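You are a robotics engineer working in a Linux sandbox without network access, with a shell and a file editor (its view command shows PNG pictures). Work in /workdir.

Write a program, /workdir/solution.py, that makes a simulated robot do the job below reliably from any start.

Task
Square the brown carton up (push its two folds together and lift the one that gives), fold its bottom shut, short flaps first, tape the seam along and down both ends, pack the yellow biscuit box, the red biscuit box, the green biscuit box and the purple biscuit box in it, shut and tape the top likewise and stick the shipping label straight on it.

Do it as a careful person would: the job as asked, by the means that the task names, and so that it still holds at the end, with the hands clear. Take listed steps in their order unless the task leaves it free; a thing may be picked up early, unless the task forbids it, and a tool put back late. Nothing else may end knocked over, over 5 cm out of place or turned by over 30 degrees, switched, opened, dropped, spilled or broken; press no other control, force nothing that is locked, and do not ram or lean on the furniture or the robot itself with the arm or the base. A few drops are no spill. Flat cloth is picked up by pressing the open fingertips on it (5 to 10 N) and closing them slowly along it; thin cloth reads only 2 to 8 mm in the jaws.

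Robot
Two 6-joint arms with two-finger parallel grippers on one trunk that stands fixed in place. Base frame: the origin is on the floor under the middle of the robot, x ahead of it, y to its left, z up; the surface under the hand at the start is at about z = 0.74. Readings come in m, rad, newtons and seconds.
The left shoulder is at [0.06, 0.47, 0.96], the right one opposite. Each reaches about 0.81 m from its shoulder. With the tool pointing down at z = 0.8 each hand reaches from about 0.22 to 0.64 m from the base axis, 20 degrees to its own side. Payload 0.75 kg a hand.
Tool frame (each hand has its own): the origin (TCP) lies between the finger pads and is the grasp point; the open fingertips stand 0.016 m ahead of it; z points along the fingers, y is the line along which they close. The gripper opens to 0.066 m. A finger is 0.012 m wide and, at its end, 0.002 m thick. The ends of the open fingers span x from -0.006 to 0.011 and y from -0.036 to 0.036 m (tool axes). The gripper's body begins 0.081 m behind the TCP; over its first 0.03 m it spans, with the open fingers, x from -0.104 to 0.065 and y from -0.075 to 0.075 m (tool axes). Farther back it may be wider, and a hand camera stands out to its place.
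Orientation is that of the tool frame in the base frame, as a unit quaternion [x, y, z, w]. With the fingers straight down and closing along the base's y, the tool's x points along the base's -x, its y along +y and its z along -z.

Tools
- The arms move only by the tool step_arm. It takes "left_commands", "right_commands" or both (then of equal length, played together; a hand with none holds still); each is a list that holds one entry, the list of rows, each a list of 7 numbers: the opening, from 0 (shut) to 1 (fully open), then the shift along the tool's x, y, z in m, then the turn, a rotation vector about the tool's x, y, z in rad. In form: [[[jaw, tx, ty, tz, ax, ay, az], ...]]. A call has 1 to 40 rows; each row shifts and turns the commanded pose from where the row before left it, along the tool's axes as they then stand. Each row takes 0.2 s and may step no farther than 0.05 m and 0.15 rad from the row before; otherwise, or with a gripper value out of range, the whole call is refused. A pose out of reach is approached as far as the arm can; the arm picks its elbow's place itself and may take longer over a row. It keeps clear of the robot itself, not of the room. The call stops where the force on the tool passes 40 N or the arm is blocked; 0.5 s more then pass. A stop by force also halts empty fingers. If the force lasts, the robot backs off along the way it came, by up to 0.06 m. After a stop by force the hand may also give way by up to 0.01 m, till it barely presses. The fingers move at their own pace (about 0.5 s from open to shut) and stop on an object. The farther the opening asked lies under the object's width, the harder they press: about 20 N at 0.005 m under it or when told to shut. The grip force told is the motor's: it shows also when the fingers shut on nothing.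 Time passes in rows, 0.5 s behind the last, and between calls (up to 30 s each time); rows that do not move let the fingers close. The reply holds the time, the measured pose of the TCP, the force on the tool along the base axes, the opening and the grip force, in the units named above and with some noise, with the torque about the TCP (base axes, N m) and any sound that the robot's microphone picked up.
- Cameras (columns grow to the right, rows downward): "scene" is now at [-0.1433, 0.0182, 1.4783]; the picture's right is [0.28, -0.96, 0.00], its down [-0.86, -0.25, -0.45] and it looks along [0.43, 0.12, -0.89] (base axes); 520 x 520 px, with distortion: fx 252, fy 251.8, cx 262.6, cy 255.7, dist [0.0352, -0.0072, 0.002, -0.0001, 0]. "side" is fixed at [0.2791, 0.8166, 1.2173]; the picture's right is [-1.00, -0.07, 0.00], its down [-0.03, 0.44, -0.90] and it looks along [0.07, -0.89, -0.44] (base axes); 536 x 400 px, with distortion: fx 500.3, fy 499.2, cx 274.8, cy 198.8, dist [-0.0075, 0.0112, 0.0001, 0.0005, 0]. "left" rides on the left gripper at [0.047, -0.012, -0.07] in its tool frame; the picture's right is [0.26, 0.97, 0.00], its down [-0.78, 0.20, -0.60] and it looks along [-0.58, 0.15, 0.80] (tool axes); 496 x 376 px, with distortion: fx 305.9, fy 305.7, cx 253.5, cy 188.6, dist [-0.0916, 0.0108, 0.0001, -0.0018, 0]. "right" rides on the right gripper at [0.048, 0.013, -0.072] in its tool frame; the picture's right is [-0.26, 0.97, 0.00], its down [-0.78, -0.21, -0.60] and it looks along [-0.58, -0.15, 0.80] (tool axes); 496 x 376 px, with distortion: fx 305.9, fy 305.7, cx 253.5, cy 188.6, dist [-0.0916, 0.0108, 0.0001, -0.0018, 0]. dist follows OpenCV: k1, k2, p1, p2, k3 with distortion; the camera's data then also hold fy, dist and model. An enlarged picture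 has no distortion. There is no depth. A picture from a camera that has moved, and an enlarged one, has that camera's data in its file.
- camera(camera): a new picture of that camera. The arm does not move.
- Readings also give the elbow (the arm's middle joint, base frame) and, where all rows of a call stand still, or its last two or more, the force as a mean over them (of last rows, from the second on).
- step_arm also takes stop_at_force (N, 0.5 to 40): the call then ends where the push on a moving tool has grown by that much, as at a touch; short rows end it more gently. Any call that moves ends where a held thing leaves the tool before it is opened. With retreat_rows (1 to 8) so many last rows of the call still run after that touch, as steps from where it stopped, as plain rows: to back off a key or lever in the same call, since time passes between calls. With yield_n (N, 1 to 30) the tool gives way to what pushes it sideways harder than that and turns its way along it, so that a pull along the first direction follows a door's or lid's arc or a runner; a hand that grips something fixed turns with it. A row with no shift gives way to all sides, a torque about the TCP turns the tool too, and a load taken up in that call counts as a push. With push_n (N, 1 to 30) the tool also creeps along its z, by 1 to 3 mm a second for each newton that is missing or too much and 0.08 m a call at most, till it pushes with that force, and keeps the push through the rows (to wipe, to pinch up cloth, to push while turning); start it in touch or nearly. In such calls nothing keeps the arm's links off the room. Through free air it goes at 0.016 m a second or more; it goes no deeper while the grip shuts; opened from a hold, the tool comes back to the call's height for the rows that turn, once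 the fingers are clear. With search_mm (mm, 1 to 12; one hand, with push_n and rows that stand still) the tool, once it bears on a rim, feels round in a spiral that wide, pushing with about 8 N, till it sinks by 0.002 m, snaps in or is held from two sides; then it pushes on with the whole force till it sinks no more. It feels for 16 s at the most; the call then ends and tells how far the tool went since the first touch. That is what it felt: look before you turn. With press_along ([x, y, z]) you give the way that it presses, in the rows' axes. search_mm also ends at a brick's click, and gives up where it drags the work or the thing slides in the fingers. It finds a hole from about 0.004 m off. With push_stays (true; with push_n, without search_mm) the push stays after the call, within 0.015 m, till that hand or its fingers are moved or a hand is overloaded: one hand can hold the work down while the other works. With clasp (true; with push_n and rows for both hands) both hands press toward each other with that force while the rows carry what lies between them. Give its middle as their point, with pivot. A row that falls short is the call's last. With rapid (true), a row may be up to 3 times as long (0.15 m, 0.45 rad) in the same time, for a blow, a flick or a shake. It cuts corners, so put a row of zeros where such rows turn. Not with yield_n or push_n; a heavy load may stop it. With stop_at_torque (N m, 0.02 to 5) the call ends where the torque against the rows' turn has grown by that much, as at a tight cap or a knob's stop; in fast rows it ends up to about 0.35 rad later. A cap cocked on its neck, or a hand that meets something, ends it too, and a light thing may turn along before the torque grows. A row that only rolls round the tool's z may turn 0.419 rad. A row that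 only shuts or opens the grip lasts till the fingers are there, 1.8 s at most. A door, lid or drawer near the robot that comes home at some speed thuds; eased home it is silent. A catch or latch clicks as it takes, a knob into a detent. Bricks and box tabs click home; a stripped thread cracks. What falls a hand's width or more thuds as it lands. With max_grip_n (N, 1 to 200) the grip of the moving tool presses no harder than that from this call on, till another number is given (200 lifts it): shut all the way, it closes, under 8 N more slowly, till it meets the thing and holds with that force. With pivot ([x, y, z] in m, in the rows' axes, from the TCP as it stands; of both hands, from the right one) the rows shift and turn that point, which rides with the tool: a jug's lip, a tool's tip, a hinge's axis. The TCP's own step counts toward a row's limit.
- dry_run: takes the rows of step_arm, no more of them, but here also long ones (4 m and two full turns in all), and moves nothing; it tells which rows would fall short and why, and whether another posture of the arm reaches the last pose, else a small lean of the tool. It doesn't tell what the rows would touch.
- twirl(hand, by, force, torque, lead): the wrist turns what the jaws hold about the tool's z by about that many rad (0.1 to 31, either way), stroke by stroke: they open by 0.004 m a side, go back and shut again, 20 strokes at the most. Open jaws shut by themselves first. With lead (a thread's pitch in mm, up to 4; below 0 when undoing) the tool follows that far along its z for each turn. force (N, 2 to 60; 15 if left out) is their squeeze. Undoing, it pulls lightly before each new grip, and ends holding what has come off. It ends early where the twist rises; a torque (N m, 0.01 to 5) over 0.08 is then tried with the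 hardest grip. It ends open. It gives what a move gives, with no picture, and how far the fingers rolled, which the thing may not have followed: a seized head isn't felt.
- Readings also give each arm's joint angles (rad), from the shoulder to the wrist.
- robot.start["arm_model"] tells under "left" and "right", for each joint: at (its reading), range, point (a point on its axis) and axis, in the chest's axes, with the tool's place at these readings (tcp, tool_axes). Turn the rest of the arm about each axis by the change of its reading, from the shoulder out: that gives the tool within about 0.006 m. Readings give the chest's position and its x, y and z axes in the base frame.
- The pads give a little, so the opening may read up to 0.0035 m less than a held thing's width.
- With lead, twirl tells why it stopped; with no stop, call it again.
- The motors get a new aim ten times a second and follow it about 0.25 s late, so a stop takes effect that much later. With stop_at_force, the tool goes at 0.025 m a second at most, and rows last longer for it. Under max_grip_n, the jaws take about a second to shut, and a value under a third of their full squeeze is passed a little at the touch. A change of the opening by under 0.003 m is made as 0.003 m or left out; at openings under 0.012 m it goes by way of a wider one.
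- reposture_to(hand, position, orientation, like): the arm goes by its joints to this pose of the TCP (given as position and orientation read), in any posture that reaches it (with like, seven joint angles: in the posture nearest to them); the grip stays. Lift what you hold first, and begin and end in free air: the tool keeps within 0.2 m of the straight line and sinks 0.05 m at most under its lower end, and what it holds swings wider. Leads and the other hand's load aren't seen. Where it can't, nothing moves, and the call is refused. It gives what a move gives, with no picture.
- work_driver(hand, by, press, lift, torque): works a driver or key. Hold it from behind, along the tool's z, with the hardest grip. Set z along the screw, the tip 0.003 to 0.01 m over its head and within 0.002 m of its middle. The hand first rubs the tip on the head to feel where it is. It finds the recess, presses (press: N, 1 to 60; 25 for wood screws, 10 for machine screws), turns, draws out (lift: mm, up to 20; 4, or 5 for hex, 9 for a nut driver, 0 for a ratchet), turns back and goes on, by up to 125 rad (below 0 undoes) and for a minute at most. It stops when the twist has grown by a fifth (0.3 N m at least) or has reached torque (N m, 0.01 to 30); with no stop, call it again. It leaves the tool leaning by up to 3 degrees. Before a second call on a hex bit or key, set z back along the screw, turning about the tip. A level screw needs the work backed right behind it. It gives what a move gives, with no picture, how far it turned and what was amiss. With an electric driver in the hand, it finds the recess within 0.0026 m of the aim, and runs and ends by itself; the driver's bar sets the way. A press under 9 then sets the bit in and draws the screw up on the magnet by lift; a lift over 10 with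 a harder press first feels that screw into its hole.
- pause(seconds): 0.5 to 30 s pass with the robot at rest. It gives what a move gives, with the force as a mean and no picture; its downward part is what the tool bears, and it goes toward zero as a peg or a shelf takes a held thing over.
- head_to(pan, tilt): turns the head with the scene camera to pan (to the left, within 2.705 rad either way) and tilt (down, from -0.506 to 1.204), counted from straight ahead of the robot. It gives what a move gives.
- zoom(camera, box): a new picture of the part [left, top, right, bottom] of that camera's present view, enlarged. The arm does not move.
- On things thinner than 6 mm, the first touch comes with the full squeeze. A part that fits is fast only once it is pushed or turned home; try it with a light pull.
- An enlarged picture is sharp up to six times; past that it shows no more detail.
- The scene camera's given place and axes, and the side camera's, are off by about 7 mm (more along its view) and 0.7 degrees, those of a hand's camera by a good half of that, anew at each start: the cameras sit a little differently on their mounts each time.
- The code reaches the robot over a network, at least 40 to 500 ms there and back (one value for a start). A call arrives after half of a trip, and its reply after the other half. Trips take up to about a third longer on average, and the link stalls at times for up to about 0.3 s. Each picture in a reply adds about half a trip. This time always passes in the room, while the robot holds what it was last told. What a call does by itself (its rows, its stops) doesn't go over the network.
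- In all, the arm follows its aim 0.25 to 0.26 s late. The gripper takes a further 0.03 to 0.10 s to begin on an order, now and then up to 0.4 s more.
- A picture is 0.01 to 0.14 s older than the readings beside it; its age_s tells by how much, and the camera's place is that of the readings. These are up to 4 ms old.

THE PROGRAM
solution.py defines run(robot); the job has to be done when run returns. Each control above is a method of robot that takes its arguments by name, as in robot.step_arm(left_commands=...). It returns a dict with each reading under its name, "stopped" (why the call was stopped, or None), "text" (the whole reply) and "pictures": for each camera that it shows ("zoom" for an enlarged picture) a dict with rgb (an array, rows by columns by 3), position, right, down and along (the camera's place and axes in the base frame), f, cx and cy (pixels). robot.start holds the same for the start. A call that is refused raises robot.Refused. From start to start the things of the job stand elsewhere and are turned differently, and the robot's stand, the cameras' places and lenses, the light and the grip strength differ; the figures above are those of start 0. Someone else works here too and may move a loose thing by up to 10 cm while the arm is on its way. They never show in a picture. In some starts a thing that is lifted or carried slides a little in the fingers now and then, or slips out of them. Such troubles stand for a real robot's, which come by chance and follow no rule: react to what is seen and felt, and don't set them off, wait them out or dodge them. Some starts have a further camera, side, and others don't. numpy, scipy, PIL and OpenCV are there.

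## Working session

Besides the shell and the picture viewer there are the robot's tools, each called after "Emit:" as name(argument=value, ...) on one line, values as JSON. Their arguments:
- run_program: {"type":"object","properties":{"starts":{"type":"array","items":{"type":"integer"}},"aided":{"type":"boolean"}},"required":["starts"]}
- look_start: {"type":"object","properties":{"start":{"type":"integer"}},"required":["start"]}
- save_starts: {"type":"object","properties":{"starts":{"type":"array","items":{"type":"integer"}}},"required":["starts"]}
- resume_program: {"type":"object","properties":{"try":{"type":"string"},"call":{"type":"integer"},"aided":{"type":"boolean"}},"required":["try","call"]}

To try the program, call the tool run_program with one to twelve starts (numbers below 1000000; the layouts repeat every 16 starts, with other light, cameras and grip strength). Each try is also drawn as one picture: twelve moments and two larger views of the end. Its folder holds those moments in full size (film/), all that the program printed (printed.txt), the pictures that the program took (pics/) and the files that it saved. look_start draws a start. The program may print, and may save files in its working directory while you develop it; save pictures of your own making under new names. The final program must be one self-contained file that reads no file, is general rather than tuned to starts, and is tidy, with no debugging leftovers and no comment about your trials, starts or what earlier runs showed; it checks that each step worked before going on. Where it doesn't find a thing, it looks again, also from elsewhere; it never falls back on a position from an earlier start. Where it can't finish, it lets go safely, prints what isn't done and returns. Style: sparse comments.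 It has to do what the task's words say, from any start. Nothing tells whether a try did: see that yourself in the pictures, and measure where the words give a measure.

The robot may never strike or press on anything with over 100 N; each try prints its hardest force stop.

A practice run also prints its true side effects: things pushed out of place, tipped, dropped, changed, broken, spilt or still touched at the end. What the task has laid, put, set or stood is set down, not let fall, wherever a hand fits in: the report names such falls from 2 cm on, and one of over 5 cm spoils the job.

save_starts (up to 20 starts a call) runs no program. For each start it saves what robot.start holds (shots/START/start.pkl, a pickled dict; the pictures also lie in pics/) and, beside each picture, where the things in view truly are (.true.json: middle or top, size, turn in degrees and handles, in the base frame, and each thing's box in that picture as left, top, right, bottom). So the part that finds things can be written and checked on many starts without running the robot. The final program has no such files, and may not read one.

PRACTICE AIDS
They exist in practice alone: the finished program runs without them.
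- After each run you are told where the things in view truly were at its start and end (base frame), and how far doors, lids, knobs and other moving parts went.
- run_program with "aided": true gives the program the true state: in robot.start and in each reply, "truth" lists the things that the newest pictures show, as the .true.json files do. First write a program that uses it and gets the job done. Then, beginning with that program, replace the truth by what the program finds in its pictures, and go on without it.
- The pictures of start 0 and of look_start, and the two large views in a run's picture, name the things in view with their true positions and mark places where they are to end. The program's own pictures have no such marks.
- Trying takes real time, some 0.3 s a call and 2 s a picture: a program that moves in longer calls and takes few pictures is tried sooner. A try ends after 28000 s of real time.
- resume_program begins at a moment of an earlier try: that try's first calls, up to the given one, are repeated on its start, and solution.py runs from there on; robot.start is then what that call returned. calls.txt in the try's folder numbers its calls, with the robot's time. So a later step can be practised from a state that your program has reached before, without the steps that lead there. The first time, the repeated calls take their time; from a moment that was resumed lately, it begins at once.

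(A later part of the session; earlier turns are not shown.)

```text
truly, at the start (base frame, m): brown carton middle [0.367, -0.024, 0.742], turned -114.0 degrees; yellow biscuit box middle [0.523, 0.175, 0.756], turned 85.0 degrees; brown carton inside top [0.331, -0.008, 0.811], turned -114.0 degrees; red biscuit box middle [0.538, 0.074, 0.756], turned -81.0 degrees; green biscuit box middle [0.541, -0.07, 0.756], turned -31.0 degrees; purple biscuit box middle [0.534, -0.194, 0.756], turned -35.0 degrees; shipping label middle [0.345, 0.192, 0.815], turned -82.0 degrees; label feeder middle [0.382, 0.197, 0.777], turned -82.0 degrees; cashew cookie middle [0.341, 0.337, 0.759], turned 4.0 degrees; cashew cookie middle [0.399, 0.337, 0.759], turned 51.0 degrees; chocolate tart middle [0.283, 0.337, 0.759], turned -90.0 degrees; baked pineapple tart middle [0.457, 0.337, 0.759], turned -43.0 degrees; chocolate tart middle [0.341, 0.395, 0.759], turned -43.0 degrees; chocolate tart middle [0.399, 0.395, 0.759], turned 51.0 degrees; baked pineapple tart middle [0.283, 0.395, 0.759], turned 4.0 degrees; brown carton left bottom flap middle [0.31, 0.037, 0.748], turned to 0.0 degrees (shut 90.0, open 0.0)
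truly, at the end (base frame, m): brown carton middle [0.426, 0.008, 0.787], turned -55.0 degrees; yellow biscuit box middle [0.339, 0.032, 0.764], turned 37.0 degrees; brown carton inside top [0.37, -0.032, 0.748], turned -55.0 degrees; red biscuit box middle [0.382, -0.013, 0.76], turned 35.0 degrees; green biscuit box middle [0.422, -0.072, 0.764], turned 25.0 degrees; purple biscuit box middle [0.381, -0.022, 0.793], turned -145.0 degrees; shipping label middle [0.397, -0.011, 0.835], turned -146.0 degrees; cashew cookie middle [0.283, 0.453, 0.759], turned -90.0 degrees; tiffin handle middle [0.32, 0.595, 0.769], turned -90.0 degrees; baked pineapple tart middle [0.341, 0.453, 0.759], turned 51.0 degrees; black thumb nut middle [0.25, 0.563, 0.749], turned -90.0 degrees; baked pineapple tart middle [0.283, 0.395, 0.759], turned 4.0 degrees; chocolate tart middle [0.341, 0.395, 0.759], turned -43.0 degrees; chocolate tart middle [0.399, 0.453, 0.759], turned 4.0 degrees; chocolate tart middle [0.283, 0.337, 0.759], turned -90.0 degrees; chocolate tart middle [0.399, 0.395, 0.759], turned 51.0 degrees
truly, parts that move: brown carton left bottom flap turns from 90 (shut) to 0 (open) degrees: 0 at the start, -0.7 to 142.3 on the way, 89.7 at the end; brown carton left wall turns from 90 (shut) to 0 (open) degrees: 2 at the start, 2 to 135 on the way, 90.4 at the end; brown carton front bottom flap turns from 90 (shut) to 0 (open) degrees: 0 at the start, -1.1 to 90.4 on the way, 90 at the end; brown carton left top flap turns from 90 (shut) to 0 (open) degrees: 0 at the start, -2.8 to 134.7 on the way, 89.9 at the end; brown carton front top flap turns from 90 (shut) to 0 (open) degrees: 0 at the start, -74.7 to 90.4 on the way, 90.2 at the end; brown carton back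 bottom flap turns from 90 (shut) to 0 (open) degrees: 0 at the start, -0.7 to 90.4 on the way, 90 at the end; brown carton back wall turns from 90 (shut) to 0 (open) degrees: 178 at the start, 45 to 178 on the way, 89.5 at the end; brown carton back top flap turns from 90 (shut) to 0 (open) degrees: 0 at the start, 0 to 90.4 on the way, 90.1 at the end
Done.

start 103: the program ran to its end; ended at 1495 s after 768 calls; force stops 0; side effects: none; picture: runs/131_start103/film.png
truly, at the start (base frame, m): brown carton middle [0.325, -0.01, 0.742], turned -97.0 degrees; yellow biscuit box middle [0.514, 0.019, 0.756], turned 14.0 degrees; brown carton inside top [0.286, -0.005, 0.811], turned -97.0 degrees; red biscuit box middle [0.551, -0.077, 0.756], turned 19.0 degrees; green biscuit box middle [0.513, -0.158, 0.756], turned 5.0 degrees; purple biscuit box middle [0.552, -0.249, 0.756], turned -69.0 degrees; shipping label middle [0.49, 0.141, 0.815], turned -67.0 degrees; brown carton back top flap middle [0.388, -0.154, 0.75], turned to 0.0 degrees (shut 90.0, open 0.0); brown carton back wall middle [0.309, -0.144, 0.75], turned to 178.0 degrees (shut 90.0, open 0.0); brown carton back bottom flap middle [0.229, -0.135, 0.75], turned to 0.0 degrees (shut 90.0, open 0.0); brown carton front top flap middle [0.404, -0.02, 0.742], turned to 0.0 degrees (shut 90.0, open 0.0); brown carton left wall middle [0.329, 0.022, 0.748], turned to 2.0 degrees (shut 90.0, open 0.0); red tape gun middle [0.395, -0.387, 0.769], turned -1.0 degrees; brown carton left top flap middle [0.404, 0.013, 0.748], turned to 0.0 degrees (shut 90.0, open 0.0); brown carton left bottom flap middle [0.253, 0.031, 0.748], turned to 0.0 degrees (shut 90.0, open 0.0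); brown carton front bottom flap middle [0.245, -0.001, 0.742], turned to 0.0 degrees (shut 90.0, open 0.0)
truly, at the end (base frame, m): brown carton middle [0.429, 0.002, 0.787], turned -63.0 degrees; yellow biscuit box middle [0.355, 0.037, 0.764], turned 30.0 degrees; brown carton inside top [0.367, -0.03, 0.748], turned -63.0 degrees; red biscuit box middle [0.382, -0.016, 0.76], turned 25.0 degrees; green biscuit box middle [0.411, -0.079, 0.764], turned 19.0 degrees; purple biscuit box middle [0.385, -0.024, 0.793], turned -155.0 degrees; shipping label middle [0.338, -0.042, 0.835], turned -153.0 degrees; tiffin handle middle [0.32, 0.545, 0.769], turned -90.0 degrees; black thumb nut middle [0.25, 0.513, 0.749], turned -90.0 degrees; cashew cookie middle [0.283, 0.403, 0.759], turned -90.0 degrees; baked pineapple tart middle [0.341, 0.403, 0.759], turned 51.0 degrees; baked pineapple tart middle [0.283, 0.345, 0.759], turned 4.0 degrees; chocolate tart middle [0.399, 0.403, 0.759], turned 4.0 degrees; chocolate tart middle [0.341, 0.345, 0.759], turned -43.0 degrees; red tape gun middle [0.388, -0.388, 0.769], turned -2.0 degrees; tiffin carrier base middle [0.44, 0.55, 0.803], turned -90.0 degrees
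truly, parts that move: brown carton back top flap turns from 90 (shut) to 0 (open) degrees: 0 at the start, 0 to 90.4 on the way, 90.3 at the end; brown carton back wall turns from 90 (shut) to 0 (open) degrees: 178 at the start, 45 to 178 on the way, 89.7 at the end; brown carton back bottom flap turns from 90 (shut) to 0 (open) degrees: 0 at the start, 0 to 90.5 on the way, 90 at the end; brown carton front top flap turns from 90 (shut) to 0 (open) degrees: 0 at the start, -74.5 to 90.4 on the way, 90.2 at the end; brown carton left wall turns from 90 (shut) to 0 (open) degrees: 2 at the start, 2 to 135 on the way, 90.3 at the end; brown carton left top flap turns from 90 (shut) to 0 (open) degrees: 0 at the start, -2 to 134.6 on the way, 90 at the end; brown carton left bottom flap turns from 90 (shut) to 0 (open) degrees: 0 at the start, 0 to 141.7 on the way, 89.7 at the end; brown carton front bottom flap turns from 90 (shut) to 0 (open) degrees: 0 at the start, -0.7 to 90.5 on the way, 90 at the end
While packing the boxes: the green box has been moved.
Done.

start 104: the program ran to its end; ended at 1608 s after 766 calls; force stops 0; side effects: none; picture: runs/131_start104/film.png
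truly, at the start (base frame, m): brown carton middle [0.3, 0.022, 0.742], turned -78.0 degrees; yellow biscuit box middle [0.351, 0.206, 0.756], turned 88.0 degrees; brown carton inside top [0.261, 0.013, 0.811], turned -78.0 degrees; red biscuit box middle [0.521, 0.059, 0.756], turned 8.0 degrees; green biscuit box middle [0.512, -0.09, 0.756], turned 178.0 degrees; purple biscuit box middle [0.556, -0.197, 0.756], turned -39.0 degrees; shipping label middle [0.478, 0.17, 0.815], turned -79.0 degrees; brown carton back wall middle [0.328, -0.111, 0.75], turned to 178.0 degrees (shut 90.0, open 0.0); brown carton back top flap middle [0.406, -0.094, 0.75], turned to 0.0 degrees (shut 90.0, open 0.0); brown carton left top flap middle [0.368, 0.069, 0.748], turned to 0.0 degrees (shut 90.0, open 0.0); brown carton back bottom flap middle [0.249, -0.127, 0.75], turned to 0.0 degrees (shut 90.0, open 0.0); brown carton left wall middle [0.293, 0.053, 0.748], turned to 2.0 degrees (shut 90.0, open 0.0); red tape gun middle [0.449, -0.336, 0.769], turned -2.0 degrees; brown carton front top flap middle [0.378, 0.038, 0.742], turned to 0.0 degrees (shut 90.0, open 0.0); brown carton left bottom flap middle [0.219, 0.038, 0.748], turned to 0.0 degrees (shut 90.0, open 0.0); label feeder middle [0.515, 0.178, 0.777], turned -79.0 degrees
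truly, at the end (base frame, m): brown carton middle [0.43, 0.004, 0.787], turned -61.0 degrees; yellow biscuit box middle [0.346, 0.037, 0.764], turned 23.0 degrees; brown carton inside top [0.37, -0.03, 0.748], turned -61.0 degrees; red biscuit box middle [0.382, -0.015, 0.762], turned 20.0 degrees; green biscuit box middle [0.415, -0.075, 0.764], turned -158.0 degrees; purple biscuit box middle [0.385, -0.03, 0.794], turned -151.0 degrees; shipping label middle [0.343, -0.044, 0.835], turned -149.0 degrees; cashew cookie middle [0.283, 0.453, 0.759], turned -90.0 degrees; tiffin handle middle [0.32, 0.595, 0.769], turned -90.0 degrees; baked pineapple tart middle [0.341, 0.453, 0.759], turned 51.0 degrees; black thumb nut middle [0.25, 0.563, 0.749], turned -90.0 degrees; baked pineapple tart middle [0.283, 0.395, 0.759], turned 4.0 degrees; chocolate tart middle [0.341, 0.395, 0.759], turned -43.0 degrees; chocolate tart middle [0.399, 0.453, 0.759], turned 4.0 degrees; chocolate tart middle [0.283, 0.337, 0.759], turned -90.0 degrees; chocolate tart middle [0.399, 0.395, 0.759], turned 51.0 degrees
truly, parts that move: brown carton back wall turns from 90 (shut) to 0 (open) degrees: 178 at the start, 45 to 178 on the way, 89.4 at the end; brown carton back top flap turns from 90 (shut) to 0 (open) degrees: 0 at the start, -0.5 to 90.4 on the way, 90.3 at the end; brown carton left top flap turns from 90 (shut) to 0 (open) degrees: 0 at the start, -0.5 to 134.7 on the way, 90 at the end; brown carton back bottom flap turns from 90 (shut) to 0 (open) degrees: 0 at the start, -0.1 to 90.5 on the way, 90 at the end; brown carton left wall turns from 90 (shut) to 0 (open) degrees: 2 at the start, 2 to 135 on the way, 90.6 at the end; brown carton front top flap turns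 from 90 (shut) to 0 (open) degrees: 0 at the start, -74.4 to 90.4 on the way, 90 at the end; brown carton left bottom flap turns from 90 (shut) to 0 (open) degrees: 0 at the start, 0 to 142.2 on the way, 89.7 at the end; brown carton front bottom flap turns from 90 (shut) to 0 (open) degrees: 0 at the start, -1 to 90.6 on the way, 90 at the end
While packing the boxes: the green box has been moved.
Done.

start 105: the program ran to its end; ended at 1675 s after 859 calls; force stops 0; side effects: none; picture: runs/131_start105/film.png
truly, at the start (base frame, m): brown carton middle [0.333, -0.03, 0.742], turned -92.0 degrees; yellow biscuit box middle [0.448, 0.117, 0.756], turned -18.0 degrees; brown carton inside top [0.294, -0.028, 0.811], turned -92.0 degrees; red biscuit box middle [0.585, 0.002, 0.756], turned 97.0 degrees; green biscuit box middle [0.578, -0.109, 0.756], turned 19.0 degrees; purple biscuit box middle [0.591, -0.203, 0.756], turned -3.0 degrees; shipping label middle [0.541, 0.221, 0.815], turned -87.0 degrees; brown carton back wall middle [0.328, -0.165, 0.75], turned to 178.0 degrees (shut 90.0, open 0.0); cashew cookie middle [0.391, 0.337, 0.759], turned 4.0 degrees; chocolate tart middle [0.333, 0.337, 0.759], turned -90.0 degrees; brown carton back top flap middle [0.408, -0.168, 0.75], turned to 0.0 degrees (shut 90.0, open 0.0); brown carton back bottom flap middle [0.248, -0.162, 0.75], turned to 0.0 degrees (shut 90.0, open 0.0); cashew cookie middle [0.449, 0.337, 0.759], turned 51.0 degrees; label feeder middle [0.579, 0.223, 0.777], turned -87.0 degrees; brown carton left wall middle [0.334, 0.003, 0.748], turned to 2.0 degrees (shut 90.0, open 0.0); brown carton front top flap middle [0.413, -0.033, 0.742], turned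 to 0.0 degrees (shut 90.0, open 0.0)
truly, at the end (base frame, m): brown carton middle [0.424, 0.005, 0.787], turned -62.0 degrees; yellow biscuit box middle [0.345, 0.04, 0.764], turned -151.0 degrees; brown carton inside top [0.363, -0.027, 0.748], turned -62.0 degrees; red biscuit box middle [0.376, -0.013, 0.76], turned -153.0 degrees; green biscuit box middle [0.41, -0.071, 0.764], turned 24.0 degrees; purple biscuit box middle [0.379, -0.018, 0.793], turned 27.0 degrees; shipping label middle [0.332, -0.042, 0.835], turned -152.0 degrees; cashew cookie middle [0.333, 0.453, 0.759], turned -90.0 degrees; black thumb nut middle [0.3, 0.563, 0.749], turned -90.0 degrees; tiffin handle middle [0.37, 0.595, 0.769], turned -90.0 degrees; baked pineapple tart middle [0.333, 0.395, 0.759], turned 4.0 degrees; baked pineapple tart middle [0.391, 0.453, 0.759], turned 51.0 degrees; chocolate tart middle [0.391, 0.395, 0.759], turned -43.0 degrees; chocolate tart middle [0.333, 0.337, 0.759], turned -90.0 degrees; chocolate tart middle [0.449, 0.453, 0.759], turned 4.0 degrees; cashew cookie middle [0.391, 0.337, 0.759], turned 4.0 degrees
truly, parts that move: brown carton back wall turns from 90 (shut) to 0 (open) degrees: 178 at the start, 45 to 178 on the way, 89.6 at the end; brown carton back top flap turns from 90 (shut) to 0 (open) degrees: 0 at the start, -0.3 to 90.4 on the way, 90.3 at the end; brown carton back bottom flap turns from 90 (shut) to 0 (open) degrees: 0 at the start, 0 to 90.4 on the way, 90 at the end; brown carton left wall turns from 90 (shut) to 0 (open) degrees: 2 at the start, 2 to 135 on the way, 90.4 at the end; brown carton front top flap turns from 90 (shut) to 0 (open) degrees: 0 at the start, -74.1 to 90.3 on the way, 89.9 at the end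; brown carton front bottom flap turns from 90 (shut) to 0 (open) degrees: 0 at the start, -1 to 90.4 on the way, 90 at the end; brown carton left top flap turns from 90 (shut) to 0 (open) degrees: 0 at the start, -0.1 to 134.5 on the way, 90 at the end; brown carton left bottom flap turns from 90 (shut) to 0 (open) degrees: 0 at the start, -0.2 to 142 on the way, 89.7 at the end
Done.

start 106: the program ran to its end; ended at 1520 s after 762 calls; force stops 0; side effects: none; picture: runs/131_start106/film.png
truly, at the start (base frame, m): yellow biscuit box middle [0.562, 0.095, 0.756], turned 179.0 degrees; brown carton inside top [0.295, -0.005, 0.811], turned -83.0 degrees; red biscuit box middle [0.645, 0.204, 0.756], turned 90.0 degrees; green biscuit box middle [0.542, -0.033, 0.756], turned 80.0 degrees; purple biscuit box middle [0.574, -0.139, 0.756], turned 3.0 degrees; shipping label middle [0.47, 0.246, 0.815], turned -92.0 degrees; label feeder middle [0.507, 0.245, 0.777], turned -92.0 degrees; brown carton back wall middle [0.35, -0.135, 0.75], turned to 178.0 degrees (shut 90.0, open 0.0); brown carton back bottom flap middle [0.271, -0.144, 0.75], turned to 0.0 degrees (shut 90.0, open 0.0); brown carton right wall middle [0.354, -0.167, 0.744], turned to 2.0 degrees (shut 90.0, open 0.0); brown carton right bottom flap middle [0.278, -0.176, 0.744], turned to -0.0 degrees (shut 90.0, open 0.0); cashew cookie middle [0.391, 0.387, 0.759], turned 4.0 degrees; cashew cookie middle [0.449, 0.387, 0.759], turned 51.0 degrees; brown carton back top flap middle [0.43, -0.126, 0.75], turned to 0.0 degrees (shut 90.0, open 0.0); chocolate tart middle [0.333, 0.387, 0.759], turned -90.0 degrees; baked pineapple tart middle [0.507, 0.387,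 0.759], turned -43.0 degrees
truly, at the end (base frame, m): brown carton middle [0.432, 0.007, 0.787], turned -61.0 degrees; yellow biscuit box middle [0.357, 0.045, 0.764], turned -151.0 degrees; brown carton inside top [0.372, -0.027, 0.748], turned -61.0 degrees; red biscuit box middle [0.39, -0.009, 0.76], turned -153.0 degrees; green biscuit box middle [0.419, -0.071, 0.764], turned 25.0 degrees; purple biscuit box middle [0.39, -0.018, 0.793], turned 27.0 degrees; shipping label middle [0.344, -0.044, 0.835], turned -150.0 degrees; cashew cookie middle [0.333, 0.503, 0.759], turned -90.0 degrees; baked pineapple tart middle [0.333, 0.445, 0.759], turned 4.0 degrees; baked pineapple tart middle [0.391, 0.503, 0.759], turned 51.0 degrees; chocolate tart middle [0.333, 0.387, 0.759], turned -90.0 degrees; black thumb nut middle [0.3, 0.613, 0.749], turned -90.0 degrees; chocolate tart middle [0.391, 0.445, 0.759], turned -43.0 degrees; tiffin handle middle [0.37, 0.645, 0.769], turned -90.0 degrees; cashew cookie middle [0.391, 0.387, 0.759], turned 4.0 degrees; chocolate tart middle [0.449, 0.503, 0.759], turned 4.0 degrees
truly, parts that move: brown carton back wall turns from 90 (shut) to 0 (open) degrees: 178 at the start, 45 to 178 on the way, 89.9 at the end; brown carton back bottom flap turns from 90 (shut) to 0 (open) degrees: 0 at the start, -0.1 to 90.4 on the way, 90 at the end; brown carton right wall turns from 90 (shut) to 0 (open) degrees: 2 at the start, 2 to 135 on the way, 90.1 at the end; brown carton right bottom flap turns from 90 (shut) to 0 (open) degrees: -0 at the start, -0 to 141.7 on the way, 89.7 at the end; brown carton back top flap turns from 90 (shut) to 0 (open) degrees: 0 at the start, -1 to 90.4 on the way, 90.3 at the end;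 brown carton front bottom flap turns from 90 (shut) to 0 (open) degrees: 0 at the start, -1 to 90.4 on the way, 90 at the end; brown carton left wall turns from 90 (shut) to 0 (open) degrees: 2 at the start, 2 to 135 on the way, 90.1 at the end; brown carton left bottom flap turns from 90 (shut) to 0 (open) degrees: 0 at the start, -0.6 to 142.5 on the way, 89.7 at the end
Done.

start 107: the program ran to its end; ended at 1812 s after 859 calls; force stops 0; side effects: none; picture: runs/131_start107/film.png
truly, at the start (base frame, m): brown carton middle [0.316, -0.116, 0.742], turned -103.0 degrees; yellow biscuit box middle [0.323, 0.062, 0.756], turned -27.0 degrees; brown carton inside top [0.278, -0.107, 0.811], turned -103.0 degrees; red biscuit box middle [0.526, -0.102, 0.756], turned -23.0 degrees; green biscuit box middle [0.531, -0.201, 0.756], turned -23.0 degrees; purple biscuit box middle [0.451, -0.306, 0.756], turned 47.0 degrees; shipping label middle [0.483, 0.1, 0.815], turned -83.0 degrees; red tape gun middle [0.353, -0.439, 0.769], turned 1.0 degrees; brown carton back top flap middle [0.363, -0.266, 0.75], turned to 0.0 degrees (shut 90.0, open 0.0); brown carton right top flap middle [0.352, -0.297, 0.744], turned to -0.0 degrees (shut 90.0, open 0.0); brown carton left wall middle [0.324, -0.084, 0.748], turned to 2.0 degrees (shut 90.0, open 0.0); label feeder middle [0.521, 0.105, 0.777], turned -83.0 degrees; brown carton left top flap middle [0.398, -0.102, 0.748], turned to 0.0 degrees (shut 90.0, open 0.0); brown carton left bottom flap middle [0.249, -0.067, 0.748], turned to 0.0 degrees (shut 90.0, open 0.0); brown carton front top flap middle [0.394, -0.135, 0.742], turned to 0.0 degrees (shut 90.0, open 0.0); brown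 carton front bottom flap middle [0.238, -0.098, 0.742], turned to 0.0 degrees (shut 90.0, open 0.0)
truly, at the end (base frame, m): brown carton middle [0.432, 0.002, 0.787], turned -60.0 degrees; yellow biscuit box middle [0.355, 0.037, 0.764], turned -147.0 degrees; brown carton inside top [0.372, -0.033, 0.748], turned -60.0 degrees; red biscuit box middle [0.385, -0.016, 0.76], turned 29.0 degrees; green biscuit box middle [0.414, -0.079, 0.764], turned -155.0 degrees; purple biscuit box middle [0.389, -0.023, 0.793], turned 28.0 degrees; shipping label middle [0.4, -0.014, 0.835], turned -151.0 degrees; tiffin handle middle [0.32, 0.495, 0.769], turned -90.0 degrees; black thumb nut middle [0.25, 0.463, 0.749], turned -90.0 degrees; red tape gun middle [0.362, -0.447, 0.769], turned -16.0 degrees; cashew cookie middle [0.283, 0.353, 0.759], turned -90.0 degrees; baked pineapple tart middle [0.341, 0.353, 0.759], turned 51.0 degrees; yellow tiffin tier middle [0.295, 0.65, 0.755], turned 0.0 degrees; tiffin carrier base middle [0.44, 0.5, 0.803], turned -90.0 degrees; chocolate tart middle [0.399, 0.353, 0.759], turned 4.0 degrees; baked pineapple tart middle [0.283, 0.295, 0.759], turned 4.0 degrees
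truly, parts that move: brown carton back top flap turns from 90 (shut) to 0 (open) degrees: 0 at the start, -0.7 to 90.4 on the way, 90.1 at the end; brown carton right top flap turns from 90 (shut) to 0 (open) degrees: -0 at the start, -0 to 134.7 on the way, 89.8 at the end; brown carton left wall turns from 90 (shut) to 0 (open) degrees: 2 at the start, 2 to 135 on the way, 90.4 at the end; brown carton left top flap turns from 90 (shut) to 0 (open) degrees: 0 at the start, -0.2 to 134.6 on the way, 89.8 at the end; brown carton left bottom flap turns from 90 (shut) to 0 (open) degrees: 0 at the start, -0.7 to 142.6 on the way, 89.7 at the end; brown carton front top flap turns from 90 (shut) to 0 (open) degrees: 0 at the start, -73.7 to 90.4 on the way, 90 at the end; brown carton front bottom flap turns from 90 (shut) to 0 (open) degrees: 0 at the start, -1 to 90.4 on the way, 90 at the end; brown carton back wall turns from 90 (shut) to 0 (open) degrees: 178 at the start, 45 to 178 on the way, 89.6 at the end
Done.
```

```bash
cd /workdir; ls runs/131_start98 runs/131_start101; cat runs/131_start98/printed.txt; echo ----; cat runs/131_start101/printed.txt; wc -l src/*.py
```

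```text
runs/131_start101:
calls.txt
film
film.png
pics
printed.txt
solution.py

runs/131_start98:
calls.txt
film
film.png
pics
printed.txt
solution.py
While folding the top: the flap is not in the right hand.
While folding the top: the flap is not in the left hand.
While folding the top: the flap is not in the left hand.
While folding the top: the flap is not in the left hand.
While folding the top: the flap is not in the left hand.
Stopped because the flap is not in the left hand. Not done: folding the top, taping the top, sticking the label on.
----
While squaring the carton: the left hand fell short.
While folding the bottom: the flap is not in the left hand.
While folding the bottom: the flap is not in the left hand.
While folding the bottom: the flap is not in the left hand.
While folding the bottom: the flap is not in the left hand.
While folding the bottom: the flap is not in the left hand.
Stopped because the flap is not in the left hand. Not done: folding the bottom, taping the bottom, tipping it over, standing it top up, opening it wide, packing the boxes, folding the top, taping the top, sticking the label on.
   427 src/core.py
   156 src/dev.py
    11 src/exp.py
   161 src/eye.py
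   770 src/job.py
   480 src/plan.py
   217 src/room.py
   446 src/sight.py
  2668 total
```

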